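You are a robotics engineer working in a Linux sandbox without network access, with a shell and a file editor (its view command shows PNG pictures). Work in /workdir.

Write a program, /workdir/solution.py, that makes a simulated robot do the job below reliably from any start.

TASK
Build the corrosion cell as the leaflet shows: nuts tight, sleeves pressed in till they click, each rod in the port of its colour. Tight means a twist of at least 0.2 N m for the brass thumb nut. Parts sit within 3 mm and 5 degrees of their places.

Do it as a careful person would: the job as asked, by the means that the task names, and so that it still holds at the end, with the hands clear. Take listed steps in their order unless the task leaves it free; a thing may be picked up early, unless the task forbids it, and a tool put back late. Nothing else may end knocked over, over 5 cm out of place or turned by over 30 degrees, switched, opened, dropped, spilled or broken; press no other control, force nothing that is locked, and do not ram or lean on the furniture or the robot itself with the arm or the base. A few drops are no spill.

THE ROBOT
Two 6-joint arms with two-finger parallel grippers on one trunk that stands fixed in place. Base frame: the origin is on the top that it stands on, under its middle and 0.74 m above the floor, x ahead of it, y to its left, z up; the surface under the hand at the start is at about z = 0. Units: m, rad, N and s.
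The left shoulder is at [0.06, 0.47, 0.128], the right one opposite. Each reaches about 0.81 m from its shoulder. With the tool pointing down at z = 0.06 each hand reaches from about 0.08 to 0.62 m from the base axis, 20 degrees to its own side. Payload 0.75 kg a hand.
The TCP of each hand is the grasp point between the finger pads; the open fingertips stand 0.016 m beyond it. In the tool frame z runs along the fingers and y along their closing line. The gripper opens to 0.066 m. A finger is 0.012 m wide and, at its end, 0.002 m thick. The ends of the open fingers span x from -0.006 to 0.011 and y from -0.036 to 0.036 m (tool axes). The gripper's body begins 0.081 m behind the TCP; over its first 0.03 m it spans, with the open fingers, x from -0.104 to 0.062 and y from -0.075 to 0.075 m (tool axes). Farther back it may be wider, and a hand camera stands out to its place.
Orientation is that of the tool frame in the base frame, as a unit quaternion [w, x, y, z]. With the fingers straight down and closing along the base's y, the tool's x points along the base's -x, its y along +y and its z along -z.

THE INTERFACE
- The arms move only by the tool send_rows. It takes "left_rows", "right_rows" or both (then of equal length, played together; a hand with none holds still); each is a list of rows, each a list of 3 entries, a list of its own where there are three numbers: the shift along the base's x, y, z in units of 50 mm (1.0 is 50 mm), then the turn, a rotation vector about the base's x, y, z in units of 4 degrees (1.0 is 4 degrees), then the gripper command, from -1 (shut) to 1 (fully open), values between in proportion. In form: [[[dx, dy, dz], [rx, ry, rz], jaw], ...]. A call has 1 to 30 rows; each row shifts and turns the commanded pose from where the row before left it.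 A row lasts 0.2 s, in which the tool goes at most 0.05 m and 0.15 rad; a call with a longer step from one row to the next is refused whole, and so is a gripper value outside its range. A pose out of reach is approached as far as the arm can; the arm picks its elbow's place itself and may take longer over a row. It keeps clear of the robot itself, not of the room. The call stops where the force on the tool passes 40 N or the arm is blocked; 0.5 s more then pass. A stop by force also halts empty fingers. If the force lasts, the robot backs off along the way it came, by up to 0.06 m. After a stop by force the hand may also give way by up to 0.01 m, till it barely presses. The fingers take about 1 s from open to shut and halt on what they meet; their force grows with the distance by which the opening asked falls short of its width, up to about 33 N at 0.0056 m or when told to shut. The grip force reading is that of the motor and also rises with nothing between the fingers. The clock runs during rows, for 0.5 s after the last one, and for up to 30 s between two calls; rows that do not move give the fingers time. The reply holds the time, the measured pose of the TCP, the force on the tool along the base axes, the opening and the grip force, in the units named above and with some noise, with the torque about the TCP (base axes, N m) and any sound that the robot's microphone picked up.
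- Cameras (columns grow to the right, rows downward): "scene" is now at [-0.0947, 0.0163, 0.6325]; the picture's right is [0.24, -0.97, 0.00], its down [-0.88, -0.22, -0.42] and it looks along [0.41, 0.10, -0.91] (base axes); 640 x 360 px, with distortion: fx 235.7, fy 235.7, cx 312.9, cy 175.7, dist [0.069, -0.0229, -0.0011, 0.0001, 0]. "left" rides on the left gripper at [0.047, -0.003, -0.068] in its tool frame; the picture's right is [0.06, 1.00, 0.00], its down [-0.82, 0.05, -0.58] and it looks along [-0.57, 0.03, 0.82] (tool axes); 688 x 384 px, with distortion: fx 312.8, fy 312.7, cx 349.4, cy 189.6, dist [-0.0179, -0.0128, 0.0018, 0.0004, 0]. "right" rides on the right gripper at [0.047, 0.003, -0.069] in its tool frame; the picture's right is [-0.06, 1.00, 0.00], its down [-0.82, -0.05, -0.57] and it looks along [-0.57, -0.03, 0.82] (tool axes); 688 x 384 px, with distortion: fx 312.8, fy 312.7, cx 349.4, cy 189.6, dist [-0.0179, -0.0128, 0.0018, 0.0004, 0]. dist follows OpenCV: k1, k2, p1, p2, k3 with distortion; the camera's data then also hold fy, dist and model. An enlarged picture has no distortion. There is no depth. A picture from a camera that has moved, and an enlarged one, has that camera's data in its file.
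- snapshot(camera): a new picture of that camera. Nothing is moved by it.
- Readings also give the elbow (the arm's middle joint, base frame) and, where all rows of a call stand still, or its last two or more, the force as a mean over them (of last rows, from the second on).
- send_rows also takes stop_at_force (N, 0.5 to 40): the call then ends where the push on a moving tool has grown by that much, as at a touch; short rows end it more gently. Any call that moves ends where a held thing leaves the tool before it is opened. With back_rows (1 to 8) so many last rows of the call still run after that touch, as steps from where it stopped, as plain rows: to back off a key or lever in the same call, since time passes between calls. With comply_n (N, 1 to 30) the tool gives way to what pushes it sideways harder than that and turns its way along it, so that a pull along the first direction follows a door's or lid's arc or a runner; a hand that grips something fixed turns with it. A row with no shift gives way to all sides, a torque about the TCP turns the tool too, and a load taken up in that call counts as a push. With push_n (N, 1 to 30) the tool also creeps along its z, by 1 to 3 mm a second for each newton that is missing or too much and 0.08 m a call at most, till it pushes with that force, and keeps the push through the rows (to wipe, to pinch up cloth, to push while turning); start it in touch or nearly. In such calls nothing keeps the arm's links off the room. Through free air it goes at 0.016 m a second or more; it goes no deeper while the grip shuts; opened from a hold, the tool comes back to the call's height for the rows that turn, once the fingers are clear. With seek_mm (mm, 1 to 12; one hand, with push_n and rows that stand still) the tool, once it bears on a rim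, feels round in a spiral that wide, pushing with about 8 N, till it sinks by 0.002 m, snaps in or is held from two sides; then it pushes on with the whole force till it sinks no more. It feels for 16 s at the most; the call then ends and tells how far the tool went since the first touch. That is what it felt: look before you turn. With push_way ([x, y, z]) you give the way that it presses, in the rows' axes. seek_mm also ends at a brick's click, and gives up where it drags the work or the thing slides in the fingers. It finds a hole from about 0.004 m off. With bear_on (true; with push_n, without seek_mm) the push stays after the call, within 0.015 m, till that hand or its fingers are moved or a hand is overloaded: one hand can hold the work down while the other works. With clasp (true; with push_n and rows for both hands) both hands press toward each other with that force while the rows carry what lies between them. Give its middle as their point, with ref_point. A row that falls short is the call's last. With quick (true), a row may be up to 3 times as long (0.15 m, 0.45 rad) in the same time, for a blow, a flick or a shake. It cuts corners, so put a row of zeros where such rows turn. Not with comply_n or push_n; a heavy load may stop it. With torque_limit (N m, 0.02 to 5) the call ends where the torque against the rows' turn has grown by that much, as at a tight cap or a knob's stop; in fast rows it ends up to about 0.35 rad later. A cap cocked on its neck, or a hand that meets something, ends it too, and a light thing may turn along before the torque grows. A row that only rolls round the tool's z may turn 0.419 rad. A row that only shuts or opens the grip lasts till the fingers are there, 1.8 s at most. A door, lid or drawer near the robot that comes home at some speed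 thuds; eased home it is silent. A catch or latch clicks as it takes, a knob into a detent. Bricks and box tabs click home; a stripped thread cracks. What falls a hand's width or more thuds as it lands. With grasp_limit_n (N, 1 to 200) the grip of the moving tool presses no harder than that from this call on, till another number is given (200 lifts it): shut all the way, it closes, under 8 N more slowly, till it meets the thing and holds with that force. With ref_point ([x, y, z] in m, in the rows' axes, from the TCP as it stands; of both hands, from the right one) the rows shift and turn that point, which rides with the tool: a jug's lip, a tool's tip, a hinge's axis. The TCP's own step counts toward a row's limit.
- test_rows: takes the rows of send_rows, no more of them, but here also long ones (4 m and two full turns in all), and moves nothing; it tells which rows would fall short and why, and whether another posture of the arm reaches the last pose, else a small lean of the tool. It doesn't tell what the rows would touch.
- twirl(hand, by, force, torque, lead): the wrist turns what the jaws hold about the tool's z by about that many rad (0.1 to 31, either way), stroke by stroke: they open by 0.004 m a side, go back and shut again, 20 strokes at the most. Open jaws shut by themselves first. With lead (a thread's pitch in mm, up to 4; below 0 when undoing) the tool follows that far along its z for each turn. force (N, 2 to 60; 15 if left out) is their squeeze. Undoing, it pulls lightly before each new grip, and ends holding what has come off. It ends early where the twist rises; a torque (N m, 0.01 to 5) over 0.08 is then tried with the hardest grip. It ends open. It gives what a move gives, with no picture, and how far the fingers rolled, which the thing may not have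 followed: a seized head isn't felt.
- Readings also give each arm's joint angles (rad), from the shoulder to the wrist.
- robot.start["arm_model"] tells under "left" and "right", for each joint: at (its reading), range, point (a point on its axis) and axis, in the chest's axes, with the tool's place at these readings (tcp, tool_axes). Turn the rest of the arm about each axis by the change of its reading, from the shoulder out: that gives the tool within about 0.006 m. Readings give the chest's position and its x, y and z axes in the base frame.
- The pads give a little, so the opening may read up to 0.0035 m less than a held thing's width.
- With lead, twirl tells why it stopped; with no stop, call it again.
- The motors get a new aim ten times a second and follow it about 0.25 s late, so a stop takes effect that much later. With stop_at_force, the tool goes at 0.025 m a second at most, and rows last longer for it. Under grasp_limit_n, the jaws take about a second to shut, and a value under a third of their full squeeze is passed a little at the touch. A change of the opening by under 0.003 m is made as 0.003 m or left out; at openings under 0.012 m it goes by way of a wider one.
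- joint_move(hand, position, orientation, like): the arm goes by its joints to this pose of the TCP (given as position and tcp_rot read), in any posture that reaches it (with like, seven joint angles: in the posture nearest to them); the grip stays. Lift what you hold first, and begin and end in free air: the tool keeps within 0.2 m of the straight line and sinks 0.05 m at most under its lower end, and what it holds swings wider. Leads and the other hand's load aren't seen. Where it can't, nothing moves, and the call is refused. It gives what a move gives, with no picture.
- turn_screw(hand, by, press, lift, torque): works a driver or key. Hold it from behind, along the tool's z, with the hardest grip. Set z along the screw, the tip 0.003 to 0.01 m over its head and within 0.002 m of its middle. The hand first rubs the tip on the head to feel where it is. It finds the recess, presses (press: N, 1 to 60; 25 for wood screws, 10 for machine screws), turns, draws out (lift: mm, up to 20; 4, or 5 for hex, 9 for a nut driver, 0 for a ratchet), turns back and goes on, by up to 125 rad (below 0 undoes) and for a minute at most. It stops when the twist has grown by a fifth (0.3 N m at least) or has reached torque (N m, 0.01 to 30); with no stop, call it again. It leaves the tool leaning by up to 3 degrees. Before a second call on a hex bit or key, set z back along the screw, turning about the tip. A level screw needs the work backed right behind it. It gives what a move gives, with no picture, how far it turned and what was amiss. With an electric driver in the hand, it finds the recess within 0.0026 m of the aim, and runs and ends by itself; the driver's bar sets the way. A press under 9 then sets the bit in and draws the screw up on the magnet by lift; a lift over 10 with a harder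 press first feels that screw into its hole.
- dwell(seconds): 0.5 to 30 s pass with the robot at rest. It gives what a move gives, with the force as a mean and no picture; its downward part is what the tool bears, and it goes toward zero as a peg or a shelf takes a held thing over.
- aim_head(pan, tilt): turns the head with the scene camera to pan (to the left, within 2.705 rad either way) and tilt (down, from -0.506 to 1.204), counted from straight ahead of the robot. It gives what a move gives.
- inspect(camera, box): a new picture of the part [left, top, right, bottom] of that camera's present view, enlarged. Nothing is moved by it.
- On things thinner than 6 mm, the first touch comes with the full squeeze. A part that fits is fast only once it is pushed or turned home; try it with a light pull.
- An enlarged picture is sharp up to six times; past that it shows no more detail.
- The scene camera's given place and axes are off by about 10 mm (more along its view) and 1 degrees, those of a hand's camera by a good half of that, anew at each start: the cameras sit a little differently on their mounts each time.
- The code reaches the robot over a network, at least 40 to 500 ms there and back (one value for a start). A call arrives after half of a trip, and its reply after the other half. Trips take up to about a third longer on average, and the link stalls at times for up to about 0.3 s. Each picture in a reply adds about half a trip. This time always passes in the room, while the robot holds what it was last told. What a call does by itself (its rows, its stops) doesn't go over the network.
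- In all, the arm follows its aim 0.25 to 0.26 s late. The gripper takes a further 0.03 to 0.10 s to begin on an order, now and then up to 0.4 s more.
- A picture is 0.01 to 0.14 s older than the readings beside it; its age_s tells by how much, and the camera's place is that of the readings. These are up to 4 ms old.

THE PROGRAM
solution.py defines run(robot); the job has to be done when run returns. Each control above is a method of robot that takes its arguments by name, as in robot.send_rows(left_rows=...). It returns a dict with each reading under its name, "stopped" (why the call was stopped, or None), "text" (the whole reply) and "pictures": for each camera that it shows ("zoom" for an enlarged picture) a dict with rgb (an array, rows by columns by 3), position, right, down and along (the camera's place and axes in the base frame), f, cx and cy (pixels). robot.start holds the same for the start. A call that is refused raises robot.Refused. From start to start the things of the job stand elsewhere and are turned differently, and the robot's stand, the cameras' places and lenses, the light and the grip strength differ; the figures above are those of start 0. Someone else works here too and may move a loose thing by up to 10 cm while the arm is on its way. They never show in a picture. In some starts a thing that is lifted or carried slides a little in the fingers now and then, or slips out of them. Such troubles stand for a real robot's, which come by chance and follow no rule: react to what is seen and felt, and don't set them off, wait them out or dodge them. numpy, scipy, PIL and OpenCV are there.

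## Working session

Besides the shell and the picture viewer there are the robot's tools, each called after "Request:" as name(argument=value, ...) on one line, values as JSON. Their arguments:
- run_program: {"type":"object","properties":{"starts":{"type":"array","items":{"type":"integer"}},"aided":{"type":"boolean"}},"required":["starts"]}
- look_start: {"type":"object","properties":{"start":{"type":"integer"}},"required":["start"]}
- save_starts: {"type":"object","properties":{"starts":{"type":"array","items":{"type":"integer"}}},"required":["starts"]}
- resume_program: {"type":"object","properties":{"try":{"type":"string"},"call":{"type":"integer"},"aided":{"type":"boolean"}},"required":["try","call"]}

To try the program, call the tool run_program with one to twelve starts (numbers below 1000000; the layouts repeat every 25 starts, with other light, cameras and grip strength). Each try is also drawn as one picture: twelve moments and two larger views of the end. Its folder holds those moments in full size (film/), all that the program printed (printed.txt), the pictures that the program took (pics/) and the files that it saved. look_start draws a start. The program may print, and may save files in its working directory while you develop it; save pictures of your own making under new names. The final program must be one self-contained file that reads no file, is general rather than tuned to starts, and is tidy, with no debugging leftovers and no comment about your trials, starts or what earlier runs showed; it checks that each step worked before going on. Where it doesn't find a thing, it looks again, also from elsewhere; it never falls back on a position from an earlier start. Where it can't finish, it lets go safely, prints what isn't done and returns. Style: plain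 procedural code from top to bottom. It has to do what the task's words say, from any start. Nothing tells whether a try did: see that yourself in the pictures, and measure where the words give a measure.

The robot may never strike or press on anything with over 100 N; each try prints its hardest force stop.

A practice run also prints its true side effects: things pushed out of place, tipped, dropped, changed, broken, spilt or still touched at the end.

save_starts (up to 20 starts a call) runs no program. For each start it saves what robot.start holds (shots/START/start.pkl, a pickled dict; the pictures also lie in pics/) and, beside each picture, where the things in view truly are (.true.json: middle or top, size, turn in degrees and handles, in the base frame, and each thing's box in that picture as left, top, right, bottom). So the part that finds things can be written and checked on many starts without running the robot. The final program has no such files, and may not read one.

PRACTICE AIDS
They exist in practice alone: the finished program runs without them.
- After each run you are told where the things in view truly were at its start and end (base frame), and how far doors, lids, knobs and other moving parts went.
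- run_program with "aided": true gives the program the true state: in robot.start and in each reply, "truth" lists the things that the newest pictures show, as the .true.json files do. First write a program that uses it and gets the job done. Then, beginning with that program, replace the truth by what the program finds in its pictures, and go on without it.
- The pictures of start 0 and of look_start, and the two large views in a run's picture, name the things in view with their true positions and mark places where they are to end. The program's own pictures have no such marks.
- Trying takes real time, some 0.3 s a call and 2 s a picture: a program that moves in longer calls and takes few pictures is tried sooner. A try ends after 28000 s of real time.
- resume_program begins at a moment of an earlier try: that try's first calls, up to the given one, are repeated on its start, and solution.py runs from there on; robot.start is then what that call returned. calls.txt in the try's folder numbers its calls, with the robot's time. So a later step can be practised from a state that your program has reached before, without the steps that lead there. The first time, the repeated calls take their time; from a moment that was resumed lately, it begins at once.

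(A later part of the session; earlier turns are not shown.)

```bash
cd /workdir && cat src/f_find.py src/h_survey.py
```

```text
# ---------------------------------------------------------------- finding the parts in a view

BENCH = (-0.04, 0.68, -0.62, 0.64)      # the part of the bench within the arms' reach: least and most x and y
CELL = 2 * MM                           # the pixel of a map of the bench
SURE = {"jar": 0.45, "nut": 0.5}       # the share of a model's edges that has to be met, where it is not 0.7

# Hue and its spread in degrees, least and most saturation, least and most value.
COLOURS = {
    "bench": (139, 9, 0.14, 0.3, 0.5, 1.3), "glass": (140, 22, 0.09, 0.42, 0.45, 1.3),
    "steel": (185, 29, 0.06, 0.3, 0.4, 1.15), "white": (0, 180, 0, 0.135, 0.95, 9), "black": (0, 180, 0, 0.14, 0, 0.62),
    "brass": (48, 22, 0.13, 1, 0.25, 9), "orange": (15, 8, 0.45, 1, 0.5, 9), "red": (3, 9, 0.5, 1, 0.35, 9),
    "yellow": (50, 9, 0.6, 1, 0.5, 9), "green": (131, 14, 0.45, 1, 0.3, 9), "blue": (216, 14, 0.4, 1, 0.3, 9),
    "purple": (268, 20, 0.28, 1, 0.3, 9)}

# How a part looks from above: the colours that it may show, and in mm at which height and between which radii.
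SPOTS = {"stand": (["steel"], 14, 0, 77), "gasket": (["orange"], 8, 43, 57), "lid": (["white"], 10, 48, 78),
         "nut": (["brass", "white"], 10, 5, 13), "sleeve": (["black"], 14, 0, 10),
         **{colour + " rod": ([colour], 8, 0, 9) for colour, _ in PORTS}}


def painted(view, colour):
    """Which pixels have a colour, with the light set such that the green bench looks as usual."""
    if "hsv" not in view:
        few = view["rgb"][::4, ::4].reshape(-1, 3) + 1
        green = few[(abs(few / few[:, 1:2] - BENCH_GREEN).max(1) < 0.06) & (few[:, 1] > 45)]
        bench = np.median(green, axis=0) if len(green) > 200 else 185 * BENCH_GREEN
        view["hsv"] = cv2.cvtColor((view["rgb"] / bench * BENCH_GREEN).astype(np.float32), cv2.COLOR_RGB2HSV)
    hue, spread, s0, s1, v0, v1 = COLOURS[colour]
    h, s, v = cv2.split(view["hsv"])
    match = (abs((h - hue + 180) % 360 - 180) <= spread) & (s >= s0) & (s <= s1) & (v >= v0) & (v <= v1)
    return match.astype(np.float32)


def bench_map(view, layer, z):
    """A layer of the picture laid out on the level plane at height z; zero where that is out of sight."""
    x, y = np.meshgrid(np.arange(*BENCH[:2], CELL), np.arange(*BENCH[2:], CELL))
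    pixels = project(view, np.dstack([x, y, np.full(x.shape, z)]))
    return sample(layer, pixels) * in_sight(view, pixels)


def map_place(score):
    row, column = np.unravel_index(score.argmax(), score.shape)
    return np.array([BENCH[0] + column * CELL, BENCH[2] + row * CELL])


def kernel_axes(reach, yaw=0.0):
    ticks = np.arange(-int(reach / CELL), int(reach / CELL) + 1) * CELL
    x, y = np.meshgrid(ticks, ticks)
    return x * math.cos(yaw) + y * math.sin(yaw), y * math.cos(yaw) - x * math.sin(yaw)


def mean_under(layer, kernel):
    kernel = kernel.astype(np.float32) / np.count_nonzero(kernel)
    return cv2.filter2D(layer, -1, kernel, borderType=cv2.BORDER_CONSTANT)


def colour_score(view, name, foot):
    """A map of how well a part's colour fills its shape and not the ring round it."""
    colours, z, hole, radius = SPOTS[name]
    r = np.hypot(*kernel_axes((1.3 * radius + 10) * MM)) / MM
    body, ring = (r >= hole) & (r <= radius), (r > 1.15 * radius + 4) & (r <= 1.3 * radius + 10)
    seen = bench_map(view, np.ones(view["size"][::-1], np.float32), foot + z * MM)
    layers = [bench_map(view, painted(view, colour), foot + z * MM) for colour in colours]
    return np.max([mean_under(layer, body) / np.maximum(mean_under(seen, body), 0.6)
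                   - mean_under(layer, ring) / np.maximum(mean_under(seen, ring), 0.3) for layer in layers], axis=0)


def glass_score(view):
    """A map of how clearly the bench darkens inside the two rims of a jar."""
    x, y = kernel_axes(0.056)
    rim = (abs(np.hypot(x, y) - 0.05) < 0.0025) / 0.05
    shade, score = np.log(cv2.GaussianBlur(view["rgb"][..., 0], (0, 0), 1) + 10), 0
    for z in (0.001, 0.081):
        level = cv2.GaussianBlur(bench_map(view, shade, z), (0, 0), 0.8)
        dx, dy = (cv2.Sobel(level, cv2.CV_32F, *d) / 8 for d in ((1, 0), (0, 1)))
        glass = cv2.erode(bench_map(view, painted(view, "glass"), z), np.ones((5, 5)))
        weight = glass / np.hypot(np.hypot(dx, dy), 0.012)
        score = score + (mean_under(dx * weight, x * rim) + mean_under(dy * weight, y * rim)) / 2
    return score


def spots(view, name, count, foot):
    """The places where a part of this name may be, the clearest first."""
    score, radius = (glass_score(view), 50) if name == "jar" else (colour_score(view, name, foot), SPOTS[name][3])
    places = []
    while len(places) < count and score.max() > 0.2:
        places.append(map_place(score))
        row, column = np.unravel_index(score.argmax(), score.shape)
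        cv2.circle(score, (int(column), int(row)), int(1.35 * radius * MM / CELL), 0, -1)
    return places


def likely_turns(view, kind, T):
    """How a keyed part may be turned: the lid by the colours of its ports, the stand by its studs."""
    turns = np.arange(120) * 3 * DEG
    poses = [T @ upright(0, 0, 0, turn) for turn in turns]
    if kind == "lid":
        ring = np.array([polar(11, a) + (0,) for a in np.arange(8) * math.pi / 4])
        scores = sum(sample(painted(view, colour), project(view, [apply(P, (port + ring) * MM) for P in poses])).sum(1)
                     for colour, port in PORTS[1:])
        return [turns[np.convolve(np.tile(scores, 3), np.hanning(7), "same")[120:240].argmax()]]
    studs = dict(MODELS[kind], rims=MODELS[kind]["rims"][2:])
    scores = np.array([edge_scores(view, studs, P, np.zeros((1, 3)), 1.5)[0] for P in poses])
    best = turns[scores.argmax()]
    return [best + a * DEG for a in (0, 110, 125, -110, -125)]


def fit_part(view, kind, guess, radius, lean, others=()):
    """Fits a standing part within a radius of a guess, however it is turned. Returns pose, share and covariance."""
    model, keyed = MODELS[kind], kind in KEYED
    doubt = [0.004, 0.004, 0.3 * lean, lean, lean, 0.05 if keyed else 0]
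    plain = dict(model, rims=model["rims"][:2], flanks=[]) if keyed else model
    fit = search_model(view, plain, guess, radius, doubt, others)[0]
    if not keyed:
        return fit
    fits = [fit_model([view], model, fit[0] @ upright(0, 0, 0, turn), doubt, 0.004, others)
            for turn in likely_turns(view, kind, fit[0])]
    return max(fits, key=lambda fit: fit[1])


def find_parts(view, kind, count, things, foot=0.0):
    """Poses of up to so many parts of one kind that stand where nothing is known to be."""
    model, found = MODELS[kind], []
    taken = [(t["pose"], MODELS[t["kind"]]["radius"]) for t in things if t["kind"] in MODELS and t["pose"] is not None]
    for place in spots(view, kind, count + (14 if model["radius"] < 0.02 else 3), foot):
        guess = upright(*place, foot)
        others = screens(things, {"pose": guess})
        T, share, _ = fit_part(view, kind, guess, 0.006 + 0.25 * model["radius"], 0.025, others)
        note('  spot',kind,place*1e3,fmt(T),'%.2f'%share)
        middle = on_plane(view, project(view, apply(T, (0, 0, model["middle"]))), foot + model["middle"])[0]
        T = upright(*middle[:2], foot, yaw_of(T))
        if share > SURE.get(kind, 0.7) and all(apart(T, P) > 0.75 * (model["radius"] + radius) for P, radius in taken):
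            found.append(T)
            taken.append((T, model["radius"]))
        if len(found) == count:
            break
    return found


def best_placing(score_of, yaws, least):
    scores = [(score.max(), map_place(score), yaw) for yaw in yaws for score in [score_of(yaw)]]
    best, place, yaw = max(scores, key=lambda entry: entry[0])
    note('  placing',place*1e3,yaw/DEG,'%.2f'%best)
    return upright(*place, 0, yaw) if best > least else None


def find_leaflet(view):
    """The middle of the leaflet's lower edge; its x points behind the leaflet."""
    paper, bench = (bench_map(view, painted(view, colour), 0.0) for colour in ("white", "bench"))

    def score_of(yaw):
        x, y = kernel_axes(0.26, yaw)
        sheet = (x > 0) & (x < 0.03) & (abs(y) < 0.215)
        return mean_under(paper - bench, sheet) - mean_under(paper, (abs(x) < 0.03) & (abs(y) < 0.255) & ~sheet)

    return best_placing(score_of, np.arange(-15, 16) * 2 * DEG, 0.15)


def cap_map(view, colour):
    """Where a rod with a cap of this colour seems to stand in the rack."""
    layer = bench_map(view, painted(view, colour), HANDLING[rod_kind(colour)]["height"] + 0.005)
    return mean_under(layer, np.hypot(*kernel_axes(0.01)) < 0.009)


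def find_rack(view):
    """The rack's pose, from its dark body and the row of caps above it."""
    caps = np.max([cap_map(view, colour) for colour in {colour for colour, _ in PORTS}], axis=0)
    dark = bench_map(view, painted(view, "black"), 0.04)

    def score_of(yaw):
        x, y = kernel_axes(0.17, yaw)
        slots = np.min([np.hypot(x, y - slot) for slot in RACK_SLOTS], axis=0) < 0.004
        body, ends = (abs(x) < 0.02) & (abs(y) < 0.138), (abs(x) < 0.02) & (abs(abs(y) - 0.155) < 0.01)
        return mean_under(caps, slots) + mean_under(dark, body) - 0.5 * mean_under(dark, ends)

    return best_placing(score_of, np.arange(-45, 45) * 2 * DEG, 0.7)


def find_rods(view, rack, rods):
    """Gives those of the rods whose colour shows above a slot of the rack their pose."""
    places = apply(rack, [(0, slot, 0.042 - RACK_DEPTH) for slot in RACK_SLOTS])
    cells = ((places[:, :2] - (BENCH[0], BENCH[2])) / CELL)[None]
    match = np.array([sample(cv2.dilate(cap_map(view, rod["colour"]), np.ones((9, 9))), cells)[0] for rod in rods])
    note('  rods',match.max(1))
    for i, j in zip(*linear_sum_assignment(-match * [[1.0 if rod["pose"] is None else 1.1] for rod in rods])):
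        if match[i, j] > 0.3:
            rods[i]["pose"] = pose(places[j])


def tube_points(tubes):
    return [[(*np.add((x, y), polar(radius + MM, a)), z) for a in np.arange(16) * math.pi / 8 for z in (z0, z1)]
            for x, y, z0, z1, radius, _ in tubes]


def hiding(view, things):
    """The view with the robot's feet and these things blanked out, but for what shows through the jar."""
    shapes = tube_points(ROBOT_FEET)
    for thing in things:
        T, kind = thing["pose"], thing["kind"]
        if T is None or kind == "jar":
            continue
        if kind == "leaflet":
            shapes.append(apply(T, [(x, y, z) for x, z in ((0, 0), (0.17, 0.27)) for y in (-0.22, 0.22)]))
        elif kind == "rack":
            shapes.append(apply(T, lattice(-0.021, 0.021, -0.14, 0.14, 0, 0.043, 1)))
        else:
            shapes += [apply(T, points) for points in tube_points(MODELS[kind]["tubes"])]
    hidden = np.zeros(view["size"][::-1], np.uint8) if view["hidden"] is None else view["hidden"].copy()
    for points in shapes:
        pixels = project(view, points)
        pixels = np.clip(pixels[pixels[:, 0] > -1e4], -4000, 6000)
        if len(pixels) > 2:
            cv2.fillConvexPoly(hidden, cv2.convexHull(pixels.astype(np.int32)), 1)
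    return dict(view, hidden=hidden)


def take_stock(things, view, whole=True):
    """Looks in a view, of the whole bench or a part of it, for the things that have no pose; the large ones first."""
    leaflet, rack, mark = the(things, "leaflet"), the(things, "rack"), cell_mark(things)
    if leaflet["pose"] is None:
        leaflet["pose"] = find_leaflet(view)
    for kind in ("lid", "cell", "gasket", "rod", "jar") + (("nut", "sleeve") if whole else ()):
        lost = [thing for thing in ([mark] if kind == "cell" else loose(things, kind)) if thing["pose"] is None]
        if lost and kind == "rod":
            before_leaflet = hiding(view, [thing for thing in things if thing["kind"] in ("stand", "lid")])
            found = find_rack(before_leaflet) if whole or rack["pose"] is None else None
            rack["pose"] = rack["pose"] if found is None else found
            if rack["pose"] is not None:
                standing = [rod for rod in loose(things, "rod") if rod["pose"] is None or not fallen(rod["pose"])]
                find_rods(before_leaflet, rack["pose"], standing)
        elif lost:
            foot = mark["seat"][2, 3] if kind == "cell" else 0.0
            for thing, T in zip(lost, find_parts(hiding(view, things), lost[0]["kind"], len(lost), things, foot)):
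                set_pose(things, thing, T)


# ---------------------------------------------------------------- small parts that may have fallen

LEVELS = np.array([0, 15.4, 42, 104]) * MM      # of the bench, the stand's foot, the rack and the lid
LEAST_EVIDENCE, CLEAR_EVIDENCE = 24, 45

# How a part may come to rest: its tilt in degrees, in how many directions, and how much that is favoured.
LIES = [(0, 1, 1.0), (180, 1, 1.0), (90, 24, 1.0), (25, 8, 0.85), (155, 8, 0.85)]
ROD_LIES = [(88, 36, 1.0), (75, 36, 1.0), (100, 36, 1.0), (60, 36, 0.85)]


def stray_places(view, part, things):
    """The places, on the bench or on other things, where a patch of a small part's colour shows in a view."""
    view = hiding(view, [thing for thing in things if thing["kind"] in SMALL + ("leaflet",)])
    places = np.reshape([(*spot, level) for level in LEVELS for spot in spots(view, part["name"], 8, level)], (-1, 3))
    ring = np.array([polar(0.03, a) + (0,) for a in HEADINGS])
    on_bench = lambda place: sample(painted(view, "bench"), project(view, place + ring)[None]).mean() > 0.3
    return [place for place, gap in zip(places, distances(places + 0.008 * UP, obstacles(things)))
            if gap > -0.002 and (on_bench(place) if place[2] == 0 else gap < 0.014)
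            and abs(place[1]) < 0.585 and min(length((place - foot)[:2]) for foot in SHOULDER.values()) > 0.118]


def fit_any_way(view, kind, place, radius, others):
    """Fits a small part that stands or lies near a place. Returns the evidence for it, its pose and its share."""
    model, fits = MODELS[kind], []
    for tilt, count, favour in ROD_LIES if "rod" in kind else LIES:
        directions = np.arange(count) * 2 * math.pi / count
        guess, *more = [resting(kind, rot_z(a) @ rot_y(tilt * DEG), place) for a in directions]
        lean, starts = (0.15, 6) if more else (0.02, 3)
        doubt = [0.004] * 3 + [lean, lean, 0]
        for T, share, _ in search_model(view, model, guess, radius, doubt, others, more, starts):
            afloat = np.clip(100 * (abs(LEVELS - lowest(kind, T)).min() - 2 * MM), 0, 0.4)
            fits.append((evidence(view, model, T, others) * favour * (1 - afloat), T, share))
    note('  any way',[(round(e),round(s,2),round(tilt_of(T)/DEG),round(lowest(kind,T)*1e3)) for e,T,s in sorted(fits,key=lambda f:-f[0])[:5]])
    return max(fits, key=lambda fit: fit[0])
# ---------------------------------------------------------------- looking round

# Heading and pitch of the views from which an arm is calibrated.
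CALIBRATION_VIEWS = [(0, 0), (1.7, 0.1), (0, 0.4), (-1.7, -0.15), (-2.6, -0.3)]


def reach_of(arm, T):
    return length((T[:3, 3] - SHOULDER[arm["side"]])[:2])


def nearest_arm(job, point):
    return min(job["arms"], key=lambda arm: reach_of(arm, pose(point)))


def scene_view(job):
    """The whole bench as the scene camera sees it, with the arms out of the way."""
    robot = job["robot"]
    for arm in job["arms"]:
        park(arm)
    picture = robot.snapshot(camera="scene")["pictures"]["scene"]
    whole = make_view(picture, given_pose(picture) @ job["eye"])
    xs, ys = np.linspace(*BENCH[:2], 4), np.linspace(*BENCH[2:], 4)
    boxes = [zoom_box(whole, [(x, y, 0) for x in xs[i:i + 2] for y in ys[j:j + 2]], 107) for i, j in np.ndindex(3, 3)]
    view = mosaic([robot.inspect(camera="scene", box=box)["pictures"]["zoom"] for box in boxes], whole["camera"],
                  job["tint"])
    note('scene view',dbg(view,'scene'))
    return view


def lookouts(job):
    """From where to search the bench by hand (arm, point, heading, pitch): under the lid and behind the rack first."""
    rack, stand = the(job["things"], "rack")["pose"], the(job["things"], "stand")["pose"]
    points = [] if rack is None else [apply(rack, (0.09, y, 0)) for y in (0.06, -0.12)]
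    points += [] if stand is None else [stand[:3, 3] * (1, 1, 0) + d for d in ((0.11, 0, 0), (0.05, -0.12, 0))]
    points += [np.array([x, y, 0]) for y in (-0.45, -0.18, 0.15, 0.42) for x in (0.18, 0.36, 0.54)]
    sides = () if stand is None or loose(job["things"], "lid") else (-1.1, 1.1)
    return ([(arm, stand[:3, 3], heading, 0.3) for arm in job["arms"] for heading in sides]
            + [(nearest_arm(job, point), point, 0.0, 0.0) for point in points])


def search_from(job, lost, arm, point, heading, pitch):
    """Looks at a point of the bench with a hand's camera, and more closely at all that may be a lost small part.

    Returns the leads to small parts: the evidence, the name and the pose.
    """
    things, leads = job["things"], []
    try:
        place = viewpoint(arm, point, 0.28, heading, pitch, 0.04)
    except Trouble:
        return leads
    arm["opening"] = FULL_OPENING
    travel(arm, place)
    view = look(arm)
    note('search view',point*1e3,dbg(view,'search'))
    take_stock(things, view, whole=False)
    for part in lost:
        if "rod" in part["kind"] and part["pose"] is not None:
            part["pose"] = measure(arm, part, 0.012)
    for name, part in {part["name"]: part for part in lost if part["kind"] in SMALL and part["pose"] is None}.items():
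        near = [p for p in stray_places(view, part, things) if length(p - view["camera"][:3, 3]) < 0.4]
        leads += [(weight, name, T) for weight, T in (see_lie(arm, part, p) for p in near) if T is not None]
    return leads


def follow_leads(things, lost, leads, least):
    """Gives lost parts the poses of the best leads that have at least this much evidence."""
    for weight, name, T in sorted(leads, key=lambda lead: -lead[0]):
        part = next((part for part in lost if part["name"] == name and part["pose"] is None), None)
        if part is not None and weight >= least and not is_taken(things, part, T):
            part["pose"] = T


def find(job, wanted):
    """Looks for those of the wanted things that are lost: with the scene camera, then from place to place by hand."""
    things, hints, leads = job["things"], [], []
    wanted = [thing for thing in wanted if thing["seat"] is None or thing is cell_mark(things)]
    still_lost = lambda: [thing for thing in wanted if thing["pose"] is None]
    lost = still_lost()
    if not lost:
        return
    view = scene_view(job)
    take_stock(things, view)
    for part in lost:
        if part["kind"] in SMALL and part["pose"] is not None:
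            hints.append(head_of(part["kind"], part["pose"]))
            part["pose"] = None
    for part in lost:
        for place in stray_places(view, part, things)[:6] if part["kind"] in SMALL else ():
            hints += [place] if all(length(place - hint) > 0.05 for hint in hints) else []
    note('searching',[t['name'] for t in lost],np.array(hints).reshape(-1,3)[:,:2].round(2).tolist())
    for lookout in [(nearest_arm(job, hint), hint, 0.0, 0.0) for hint in hints] + lookouts(job):
        if still_lost():
            leads += search_from(job, still_lost(), *lookout)
            follow_leads(things, lost, leads, CLEAR_EVIDENCE)
    follow_leads(things, lost, leads, 0)
    if still_lost():
        raise Trouble("not to be found: " + ", ".join(thing["name"] for thing in still_lost()))


def sight(arm, part, heading, pitch):
    """Looks at a large part from one more side, and calibrates the arm by all that it has seen."""
    kind, model = part["kind"], MODELS[part["kind"]]
    middle = apply(part["pose"], (0, 0, 0.6 * model["middle"]))
    travel(arm, viewpoint(arm, middle, 0.24 if kind == "lid" else 0.29, heading, pitch, 0.025))
    if not arm["sightings"] and not calibrate_fingers(arm):
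        raise Trouble("the %s camera does not see its fingers" % arm["side"])
    T, share, _ = fit_part(look(arm), kind, part["pose"], 0.09, 0.04)
    if share > 0.4:
        view = look(arm, extent(kind, T, 0.008))
        T, share, covariance = fit_model([view], model, T, [0.01, 0.01, 0.008, 0.05, 0.05, 0.08], 0.003)
        note('sight',arm['side'],dbg(view,'cal_'+kind,(kind,T),T=T),fmt(T),'%.2f'%share,'was',fmt(part['pose']),tru(kind,T))
    if share < 0.6:
        set_pose(arm["things"], part, None)
        raise Trouble("the %s is not where it was" % kind)
    set_pose(arm["things"], part, add_sighting(arm, view, T, covariance, kind))


def calibrate(job, arm):
    """Calibrates an arm on the stand, and on the lid if that is nearer to it. The second arm takes the first's frame."""
    things = job["things"]
    stand, lid = the(things, "stand"), the(things, "lid")
    find(job, [thing for thing in things if thing["kind"] not in ("nut", "sleeve")])
    marks = [stand, lid] if nearest_arm(job, lid["pose"][:3, 3]) is arm else [stand]
    marks.sort(key=lambda part: reach_of(arm, part["pose"]) + 0.1 * (part is lid))
    known = stand["pose"] if arm["other"]["sightings"] else None
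    arm["sightings"] = []
    for part, views in zip(marks, (CALIBRATION_VIEWS, CALIBRATION_VIEWS[:2])):
        for heading, pitch in views:
            sight(arm, part, heading, pitch)
    if known is not None:
        arm["base"] = known @ inverse(stand["pose"]) @ arm["base"]
    places = calibrate_arm(arm)
    misses = [length((camera_at(arm, s["q"]) @ s["seen"] - places[s["mark"]])[:3, 3]) for s in arm["sightings"]]
    note('calibrated',arm['side'],np.array(misses)*1e3,'offsets',arm['offsets']*1e3,'base',fmt(arm['base']))
    if max(misses) > 0.003 or apart(arm["base"], np.eye(4)) > 0.07:
        for other in job["arms"]:
            other["sightings"], other["base"] = [], np.eye(4)
        raise Trouble("the %s arm's views do not agree" % arm["side"])
    for kind, T in places.items():
        set_pose(things, the(things, kind), T)


def range_scene_camera(job):
    """Finds how far the scene camera is off along its view, by the size of the large round parts, and takes stock."""
    job["eye"] = np.eye(4)
    view = scene_view(job)

    def score(eye):
        moved, total = dict(view, camera=view["camera"] @ eye), 0.0
        for kind in ("stand", "gasket", "lid"):
            plain = dict(MODELS[kind], rims=MODELS[kind]["rims"][:2], flanks=[])
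            fits = [search_model(moved, plain, upright(*place), 0.02, [0.004] * 3 + [0.025, 0.025, 0])[0]
                    for place in spots(moved, kind, 2, 0.0)]
            total += max([share - abs(T[2, 3]) / 0.05 for T, share, _ in fits], default=0.0)
        return total

    job["eye"] = max((pose((0, 0, 0.015 * k)) for k in sorted(range(-4, 5), key=abs)), key=score)
    note('range',job['eye'][2,3])
    take_stock(job["things"], dict(view, camera=view["camera"] @ job["eye"]))


def calibrate_scene_camera(job):
    """Sets the scene camera right by the stand and the lid, and finds everything else again."""
    things, view = job["things"], scene_view(job)
    points, pixels = [], []
    for kind in KEYED:
        T, share, _ = fit_part(view, kind, the(things, kind)["pose"], 0.09, 0.04)
        if share < 0.6:
            set_pose(things, the(things, kind), None)
            raise Trouble("the %s is not where it was" % kind)
        edge = outline(MODELS[kind], T, view)[0][::20]
        points.append(apply(the(things, kind)["pose"], edge))
        pixels.append(project(view, apply(T, edge)))

    def misfit(x):
        error = project(dict(view, camera=nudged(view["camera"], x)), np.vstack(points)) - np.vstack(pixels)
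        return np.r_[x / 0.015, error.ravel() / 1.5]

    x = robust_fit(misfit, robust_fit(misfit, np.zeros(6), 6), 6)
    note('eye',x*1e3,'misfit %.2f'%(1.5*abs(misfit(x)[6:]).max()))
    if abs(misfit(x)[6:]).max() > 3:
        the(things, "lid")["pose"] = None
        raise Trouble("the scene camera and the hands' cameras do not agree")
    job["eye"] = nudged(job["eye"], x)
    for thing in things:
        thing["doubt"], thing["pose"] = 0.0, thing["pose"] if thing["kind"] in KEYED else None
    take_stock(things, dict(view, camera=nudged(view["camera"], x)))
    note('stock',*['\n   %s %s %s'%(t['name'],t['pose'] is not None and fmt(t['pose']),t['pose'] is not None and tru(t['kind'],t['pose'])) for t in things])


def calibrate_all(job):
    """Calibrates both arms and the scene camera."""
    for arm in job["arms"]:
        arm["sightings"], arm["base"] = [], np.eye(4)
    range_scene_camera(job)
    for arm in job["arms"]:
        calibrate(job, arm)
    calibrate_scene_camera(job)
```

```bash
cd /workdir && cat src/g_handle.py
```

```text
# ---------------------------------------------------------------- measuring a part

def shows_colour(view, rod, T):
    """Whether the cap of a rod at T has the colour that it should have."""
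    z = HANDLING[rod["kind"]]["height"]
    pixels = project(view, apply(T, lattice(-0.003, 0.003, -0.003, 0.003, z - 0.014, z + 0.002, 0.003)))
    hue, saturation, _ = cv2.cvtColor(sample(view["rgb"], pixels[None]), cv2.COLOR_RGB2HSV)[0].T
    right = (abs((hue - COLOURS[rod["colour"]][0] + 180) % 360 - 180) < 24) & (saturation > 0.18)
    return right.sum() >= 0.3 * in_sight(view, pixels).sum()


def measure(arm, part, radius):
    """Finds a part within a radius of where it is thought to be. Returns its pose, or None."""
    kind, guess = part["kind"], part["pose"]
    view = look(arm, extent(kind, guess, radius))
    if arm["load"] is not None:
        arm["load"]["pose"] = hand_at(arm) @ arm["grip"]
    lean = 0.05 if fallen(guess) else 0.02 if "rod" in kind else 0.01 if kind == "lid" else UPRIGHT
    slot = [([(0, 0, 0, RACK_DEPTH, 0.02)], guess)] if "rod" in kind and not fallen(guess) else []
    others = screens(arm["things"], part) + slot
    doubt = [0.003, 0.003, 0.0015, lean, lean, 0.05 if kind in KEYED else 0]
    T, share, _ = search_model(view, MODELS[kind], guess, radius, doubt, others)[0]
    if share < 0.75 and kind in KEYED:
        turned = [guess @ upright(0, 0, 0, turn * DEG) for turn in (-12, -6, 6, 12)]
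        T, share, _ = search_model(view, MODELS[kind], guess, radius, doubt, others, turned, 8)[0]
    note('measure',part['name'],dbg(view,kind,(kind,T),others=others,T=T,guess=part['pose']),fmt(T),'%.2f'%share,'was',fmt(part['pose']),tru(kind,T))
    if share < (0.3 if kind in SURE else 0.45) or "rod" in kind and not shows_colour(view, part, T):
        return None
    return T if "rod" in kind or fallen(guess) else upright(*T[:3, 3], yaw_of(T))


def is_taken(things, part, T):
    """Whether another small part is known to be where this one would be at T."""
    return any(length(head_of(t["kind"], t["pose"]) - head_of(part["kind"], T)) < 0.012 for t in things
               if t is not part and t["kind"] in SMALL and t["pose"] is not None)


def see_lie(arm, part, place):
    """Looks how a small part stands or lies near a place. Returns the evidence for it and its pose, or 0 and None."""
    kind, things, span = part["kind"], arm["things"], 0.07 if "rod" in part["kind"] else 0.025
    view = look(arm, place + lattice(-span, span, -span, span, 0, 0.025, 1))
    others = screens([thing for thing in things if thing is not part], {"pose": pose(place)})
    weight, T, share = fit_any_way(view, kind, place, 0.014, others)
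    note('lie',part['name'],dbg(view,'lie_'+kind,(kind,T),others=others,T=T,p=place),place*1e3,fmt(T),'tilt %.0f evidence %.0f share %.2f'%(tilt_of(T)/DEG,weight,share),tru(kind,T))
    if "rod" in kind:
        weight *= 2 if shows_colour(view, part, T) else 0
    if is_taken(things, part, T) or share < 0.45 or weight < LEAST_EVIDENCE:
        return 0.0, None
    return weight, T if fallen(T) else upright(*T[:3, 3])


def check_lie(arm, part):
    """Makes sure that a small part has not fallen, or lies just as it seemed to."""
    kind, seemed = part["kind"], part["pose"]
    _, T = see_lie(arm, part, np.r_[head_of(kind, seemed)[:2], lowest(kind, seemed)])
    if T is not None and (fallen(T) or fallen(seemed)):
        part["pose"] = T
        if T[:3, 2] @ seemed[:3, 2] < math.cos(15 * DEG):
            raise Trouble("the %s does not lie as it seemed to" % part["name"])


def locate(arm, part, radius):
    """Measures a part anew; one that is not there counts as lost."""
    set_pose(arm["things"], part, measure(arm, part, radius))
    if part["pose"] is None:
        raise Trouble("the %s is not where it was" % part["name"])


def see_load(arm):
    """Measures how the held part sits in the fingers. Returns how far it has slid since it was last seen."""
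    kind, hold = arm["load"]["kind"], arm["hold"]
    view = look(arm, extent(kind, hand_at(arm) @ arm["grip"], 0.008))
    hand, model = hand_at(arm), MODELS[kind]
    pinch = hand @ pose((0, 0, 0.008))
    part = inverse(pinch) @ hand @ arm["grip"]

    def edges_of(T, view):
        points, tangents, _ = outline(model, T @ part, view)
        return apply(part, points), tangents @ part[:3, :3].T

    def fit(slide, swing, lean, droop=0.0):
        doubt = [0.002, 0.001, 0.002, 0.4 * lean + 0.2 * abs(droop), lean, 0.03 if model["radius"] > 0.02 else 0]
        guess = pinch @ pose((0, 0, slide), rot_exp((-droop * np.sign(hold["aside"]), swing, 0)))
        T, share, _ = fit_edges([view], edges_of, guess, doubt, 0.003, model["faint"])
        return share - 0.3 * abs(swing) - 3 * max(0, slide - 0.003), T

    fits = [fit(*start) for start in [(0, 0, 0.006), (0.003, 0, 0.006), (0, 0, 0.05), (0.003, 0, 0.05),
                                      (0, 0.04, 0.05), (0, -0.04, 0.05)]]
    if max(share for share, _ in fits) < 0.55:
        fits += [fit(0.001, 0.12 * k, 0.08) for k in (-3, -2, -1, 1, 2, 3)]
        fits += [fit(slide, 0, 0.03, droop) for slide in np.arange(0.006, overlap(hold), 0.0035)[:5]
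                 for droop in ((0, 0.08, 0.16, 0.24) if hold["aside"] else (0,))]
    share, T = max(fits, key=lambda entry: entry[0])
    note('load',kind,dbg(view,'load_'+kind,(kind,T@part),T=T@part,hand=hand,grip=arm['grip'],width=arm['width'],hold=hold),'%.2f'%share,difference(pinch,T)*[1e3,1e3,1e3,57.3,57.3,57.3],fmt(T@part),tru(kind,T@part))
    if share < (0.3 if kind in SURE else 0.4):
        return 0.0
    arm["grip"] = inverse(hand) @ T @ part
    return length(difference(pinch, T)[:3])


# ---------------------------------------------------------------- choosing grips

HOVER = 0.045       # how far from a part the hand stops to look at it
LOOSE = 0.007       # how far the fingers open to let go
PAD_MIDDLE = 0.002  # along the tool's x


def grasp_pose(T, hold, heading, pitch):
    """The pose of a hand that has this hold on a part at T."""
    R, axis = tool_axes(heading, pitch), T[:3, 2]
    if fallen(T):
        R = rot_exp(np.cross(axis, R[:, 1]) * (axis @ R[:, 1]) * (-1 if hold["lengthwise"] else 1)) @ R
    pinch = apply(T, (0, 0, hold["height"])) + hold["aside"] * R[:, 1]
    hand = pose(pinch - R @ (PAD_MIDDLE, 0, TIP[2] - hold["depth"]), R)
    tips = apply(hand, FINGER_EDGES[1])[:, 2].min()
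    return raised(hand, max(0.0, lowest(hold["kind"], T) + 2 * MM - tips)) if hold["kind"] in SMALL else hand


def backed_off(T, distance):
    return shifted(T, -distance * T[:3, 2])


def pose_cost(arm, poses, opening, around, least=1.5 * MM):
    """How awkward or tight it is to move the hand between these poses; infinite if it cannot be done."""
    postures = [joints_for(arm, T) for T in poses]
    if any(q is None for q in postures) or np.ptp(postures, axis=0).max() > 1.2:
        return math.inf
    balls = hand_points(arm, opening)
    gap = min(clearance(arm["side"], q, T, balls, around) for q, T in zip(postures, poses))
    return math.inf if gap < least else max(map(strain, postures)) + 0.01 / min(gap - least + 0.0025, 0.03)


def pick_cost(arm, hold, T, around):
    return pose_cost(arm, [T, backed_off(T, HOVER), raised(T, hold["lift"])], hold["opening"], around)


def place_cost(arm, hold, T, around, least=-0.5 * MM):
    askew = abs(T[2, 1])
    if T[2, 2] > -0.35 or askew > 0.2:
        return math.inf
    return 5 * askew + pose_cost(arm, [T, raised(T, hold["rise"])], hold["width"] + LOOSE, around, least)


def repeat_cost(arm, part, heading):
    """What it costs to try a grip again that is like earlier ones on the same part."""
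    return 0.7 * sum(side == arm["side"] and abs(wrap(h - heading)) < 0.5 for side, h in part["tried"])


def plan_grasp(arms, part, seat):
    """The best arm, and hold, heading and pitch, to take a part such that it can then be put on its seat."""
    kind, turn = part["kind"], yaw_of(seat) - yaw_of(part["pose"])
    around, liked = obstacles(arms[0]["things"], [part]), 15 * DEG if "rod" in kind else 0.0
    best = (math.inf, None, None)
    for pitch in sorted(np.arange(-4, 10) * 5 * DEG, key=lambda pitch: abs(pitch - liked - 0.01)):
        extra = 3 * abs(pitch - liked) + 12 * max(0, pitch - 20 * DEG)
        for arm in arms if extra + 0.6 < best[0] else ():
            for hold in usual_holds(kind):
                places = [place_cost(arm, hold, grasp_pose(seat, hold, h + turn, pitch), around) for h in HEADINGS]
                for heading, place in zip(HEADINGS, places if kind in KEYED else [min(places)] * len(places)):
                    if extra + place < best[0]:
                        T = grasp_pose(part["pose"], hold, heading, pitch)
                        cost = extra + place + pick_cost(arm, hold, T, around) + repeat_cost(arm, part, heading)
                        best = (cost, arm, (hold, heading, pitch)) if cost < best[0] else best
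    return best


def aslant_cost(arm, hold, T, around, least=0.0):
    return hold["cost"] + pose_cost(arm, [T, backed_off(T, HOVER)], hold["opening"], around, least)


def plan_righting(arms, part, targets, holds):
    """The best arm, and hold, heading and pitch, to take a part however it lies, and the target to bring it to."""
    T, around = part["pose"], obstacles(arms[0]["things"], [part])
    along = abs(np.array([tool_axes(heading)[:, 1] for heading in HEADINGS]) @ T[:3, 2])
    hows = [(hold, heading, pitch) for hold in holds for pitch in np.arange(-11, 12) * 5 * DEG
            for heading in HEADINGS[along > 0.98 if hold["lengthwise"] else along < 0.09]]
    picks = [(aslant_cost(arm, how[0], grasp_pose(T, *how), around) + repeat_cost(arm, part, how[1]), arm, how)
             for arm in arms for how in hows]
    best, considered = (math.inf, None, None, None), set()
    for cost, arm, how in sorted(picks, key=lambda entry: entry[0]):
        grip = inverse(grasp_pose(T, *how)) @ T
        manner = (arm["side"], how[0]["height"], round(math.atan2(grip[0, 2], grip[2, 2]) / (5 * DEG)))
        for target in targets if cost + 0.3 < best[0] and manner not in considered else ():
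            total = cost + min(place_cost(arm, how[0], target @ upright(0, 0, 0, turn) @ inverse(grip), around)
                               for turn in HEADINGS)
            best = (total, arm, how, target) if total < best[0] else best
        considered.add(manner)
    return best


def turned_to_suit(arm, seat):
    """The seat, turned about its axis as suits the arm best unless the held part is keyed."""
    part, around = arm["load"], obstacles(arm["things"], [arm["load"]])
    turns = [upright(0, 0, 0, turn) for turn in np.arange(1 if part["kind"] in KEYED else 72) * 5 * DEG]
    for least in (-0.5 * MM, -4 * MM):
        costs = [place_cost(arm, arm["hold"], seat @ turn @ inverse(arm["grip"]), around, least) for turn in turns]
        if min(costs) < math.inf:
            return turns[int(np.argmin(costs))]
    raise Trouble("the %s cannot be put in its place as it is held" % part["name"])


# ---------------------------------------------------------------- taking hold

def close_in(arm, T):
    """Brings the hand from its hover onto a pose."""
    glide(arm, backed_off(T, 0.025))
    glide(arm, T, 0.008)
    settle(arm, T, 1.2 * MM, 1.2 * MM)
    note('closed in',fmt(inverse(T)@hand_at(arm)))
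    if length((hand_at(arm) - T)[:3, 3]) > 0.004:
        raise Trouble("the %s hand does not get to its place" % arm["side"])


def grips(arm):
    return -0.0045 < arm["width"] - arm["hold"]["width"] < 0.003 and arm["width"] > 0.0018


def pick(arm, part, how, aslant=False):
    """Takes a part and lifts it, straight up or back along the fingers."""
    hold, heading, _ = how
    arm["hold"], arm["opening"] = hold, hold["opening"]
    part["tried"].append((arm["side"], heading))
    travel(arm, backed_off(grasp_pose(part["pose"], *how), HOVER))
    if part["kind"] in ("nut", "sleeve") or fallen(part["pose"]):
        check_lie(arm, part)
    locate(arm, part, 0.012)
    T = grasp_pose(part["pose"], *how)
    if aslant_cost(arm, hold, T, obstacles(arm["things"], [part]), -4 * MM) == math.inf:
        raise Trouble("there is less room round the %s than there seemed to be" % part["name"])
    close_in(arm, T)
    if not fallen(part["pose"]):
        locate(arm, part, 0.003)
    shut(arm)
    note('closed',arm['width'],arm['reply'][arm['side']+'_grip_force'])
    if not grips(arm):
        raise Trouble("the %s was missed" % part["name"])
    arm["load"], arm["grip"], part["home"] = part, inverse(hand_at(arm)) @ part["pose"], part["pose"]
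    if aslant:
        glide(arm, raised(backed_off(hand_at(arm), HOVER), 0.01), 0.01)
    else:
        lift(arm, hold["lift"])
    learn_sag(arm, 1.0)
    if not grips(arm):
        raise Trouble("the %s slipped out" % part["name"])
    if see_load(arm) > 0.6 * overlap(hold):
        raise Trouble("the %s has slid far in the fingers" % part["name"])


# ---------------------------------------------------------------- putting down

def foot_at(arm, q=None):
    """The place of the held part's foot, or of the empty hand."""
    return (hand_at(arm, q) @ (np.eye(4) if arm["load"] is None else arm["grip"]))[:3, 3]


def levers(arm, q):
    """How the held part's foot, or the empty hand, moves as each joint turns."""
    return np.array([foot_at(arm, q + 0.001 * joint) - foot_at(arm, q) for joint in np.eye(6)]) / 0.001


def dipped(arm, q, depth):
    """The posture q lowered at the shoulder alone, which moves things at its own height straight down."""
    return q + SHOULDER_JOINT * depth / length((foot_at(arm, q) - SHOULDER[arm["side"]])[:2])


def dip(arm, depth, step=0.003):
    """Lowers the hand, or with a depth below zero raises it, at the shoulder alone."""
    start = arm["aim"].copy()
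    start[1] = arm["q"][1]
    path = [dipped(arm, start, d) for d in np.linspace(0, depth, 1 + math.ceil(abs(depth) / step))]
    lead = np.sign(depth) * SHOULDER_JOINT * friction(start)
    play_freely(arm, [q + lead for q in path + path[-1:]] + path[-1:])


def rub_in(arm, mouth, depth):
    """Presses lightly at the shoulder while waist and wrist circle, so that a part on the rim of its seat drops in."""
    start = arm["aim"].copy()
    start[1] = arm["q"][1]
    end, band = dipped(arm, start, depth), friction(start)
    moves, miss = levers(arm, start)[[0, 4], :2], (foot_at(arm) - mouth[:3, 3])[:2]
    end[[0, 4]] -= np.linalg.lstsq(moves.T, miss * (1 - MM / max(length(miss), MM)), rcond=0.1)[0]
    radii = np.interp(np.arange(20), (0, 7, 13, 19), (1, 2.5, 2.5, 0)) * MM
    path = [end + (math.cos(a) * (band[0] + r / length(moves[0])), band[1], 0, 0,
                   math.sin(a) * (band[4] + r / max(length(moves[1]), 0.15)), 0)
            for a, r in zip(np.arange(20) * math.pi / 3, radii)]
    play_freely(arm, path + [end + SHOULDER_JOINT * band, end])


def come_down(arm, goal):
    """Shakes the joints to the middle of their friction just above a posture, and lowers the shoulder onto it."""
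    band, above = friction(goal) + 0.0015, dipped(arm, goal, -0.004)
    play_freely(arm, [above + band * (a, -abs(a) - 0.5, a, a, a, a) for a in DITHER[2:]]
                + [goal + SHOULDER_JOINT * band] * 2 + [goal])


def line_up(arm, mouth):
    """Brings the held part to rest a little above the mouth of its seat, such that the shoulder can lower it in."""
    for attempt in range(8):
        come_down(arm, dipped(arm, need_joints(arm, mouth @ inverse(arm["grip"])), -0.005 if attempt else -0.008))
        if attempt == 0:
            see_load(arm)
        else:
            look(arm)
        height = foot_at(arm)[2] - mouth[2, 3]
        miss = (foot_at(arm, dipped(arm, arm["q"], height)) - mouth[:3, 3])[:2]
        note('line_up',miss*1e3,'%.1f'%(height*1e3),(arm['q']-arm['aim'])*1e3)
        if length(miss) < (0.45 + 0.08 * attempt) * MM and height > 0.5 * MM:
            return
        learn_sag(arm, 0.8 if attempt == 0 else 0.4)


def sink(arm, T):
    """Lowers the hand straight toward T, against whatever it meets."""
    play_freely(arm, against_friction(arm["aim"], straight_path(arm, hand_at(arm, arm["aim"]), T, 0.005)))
    note('sink',(hand_at(arm)[:3,3]-T[:3,3])*1e3,arm['force'],arm['width'])


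def enter(arm, mouth, depth):
    """Brings the held part this deep, and upright, into the mouth of its seat."""
    above = lambda: foot_at(arm)[2] - mouth[2, 3]
    leans = lambda: tilt_of(inverse(mouth) @ hand_at(arm) @ arm["grip"]) > 6 * DEG
    for _ in range(3):
        if above() < 0.002:
            lift(arm, 0.008 - above())
        glide(arm, raised(mouth, 0.012) @ inverse(arm["grip"]))
        line_up(arm, mouth)
        dip(arm, above() + depth + 0.001)
        note('dipped to %.1f of %.1f'%(above()*1e3,-depth*1e3),(foot_at(arm)-mouth[:3,3])*1e3,arm['force'])
        for push in (0.006, 0.009):
            if -0.6 * depth < above() < 2.5 * MM and not leans():
                rub_in(arm, mouth, push)
                see_load(arm)
                note('rubbed to %.1f'%(above()*1e3),(foot_at(arm)-mouth[:3,3])*1e3,arm['force'])
        if above() < -0.55 * depth and not leans():
            return
    raise Trouble("the %s does not enter its seat" % arm["load"]["name"])


def lower(arm, seat, entry, rest):
    """Lowers the held part into a seat that it enters at one height and comes to rest in at another.

    A nut or a sleeve fits its seat closely and so shows how far the arm is off, which is allowed for from then on.
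    """
    height = lambda: foot_at(arm)[2] - seat[2, 3]
    seat = shifted(seat, arm["drift"])
    enter(arm, raised(seat, entry), min(entry - rest, 0.01))
    if arm["load"]["kind"] in ("nut", "sleeve") and seat[2, 3] > 0.05:
        arm["drift"] = np.clip(arm["drift"] + 0.5 * (foot_at(arm) - seat[:3, 3]) * (1, 1, 0), -1.3 * MM, 1.3 * MM)
    for attempt in range(2):
        if attempt:
            glide(arm, raised(seat, height()) @ inverse(arm["grip"]))
            rub_in(arm, seat, 0.007)
            note('rubbed past to %.1f'%(height()*1e3))
        for beyond in (0.002, 0.006, 0.011):
            if height() > rest + 1.2 * MM:
                sink(arm, raised(seat, rest - beyond) @ inverse(arm["grip"]))
        if height() > rest + 3.5 * MM:
            see_load(arm)
        note('lowered to %.1f'%(height()*1e3),(foot_at(arm)-seat[:3,3])*1e3,'drift',arm['drift']*1e3)
        if height() < rest + 3.5 * MM:
            return
    raise Trouble("the %s sticks above its seat" % arm["load"]["name"])


def let_go(arm):
    """Eases the push without pulling at the part, opens the fingers and rises."""
    part = arm["load"]
    part["pose"] = hand_at(arm) @ arm["grip"]
    play_freely(arm, [dipped(arm, arm["q"], 0.002)] * 2)
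    set_opening(arm, arm["hold"]["width"] + LOOSE)
    arm["load"] = None
    lift(arm, 0.05)


def set_down(arm, place):
    """Puts the held part on the bench, or stands a rod in its slot of the rack."""
    part = arm["load"]
    place = place if fallen(place) else upright(*place[:3, 3], yaw_of(place))
    travel(arm, raised(place, arm["hold"]["lift"]) @ inverse(arm["grip"]))
    if "rod" in part["kind"] and not fallen(place):
        lower(arm, place, RACK_DEPTH, 0.0)
    else:
        see_load(arm)
        T = raised(place, 0.008) @ inverse(arm["grip"])
        glide(arm, T)
        settle(arm, T, 2 * MM, 3 * MM)
        dip(arm, foot_at(arm)[2] - place[2, 3] + 0.004)
        note('set down',(foot_at(arm)-place[:3,3])*1e3,arm['force'])
    let_go(arm)
    part["pose"] = place


def set_down_here(arm):
    """Lowers the held part onto whatever is under it, and lets go."""
    T = hand_at(arm, arm["aim"])
    play(arm, straight_path(arm, T, raised(T, -foot_at(arm)[2] - 0.003), 0.005), stop_at_force=6)
    let_go(arm)


def back_off(arm):
    """Frees a hand after trouble: it puts back what it still holds, and rises."""
    part = arm["load"]
    if part is not None and not grips(arm):
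        part["pose"] = arm["load"] = None
    if arm["load"] is not None:
        lift(arm, arm["hold"]["rise"] if foot_at(arm)[2] < 0.13 else 0.02)
        see_load(arm)
        set_down(arm, part["home"])
    elif not arm["parked"]:
        set_opening(arm, min(FULL_OPENING, max(arm["opening"], arm["width"] + LOOSE)))
        lift(arm, 0.05)
```

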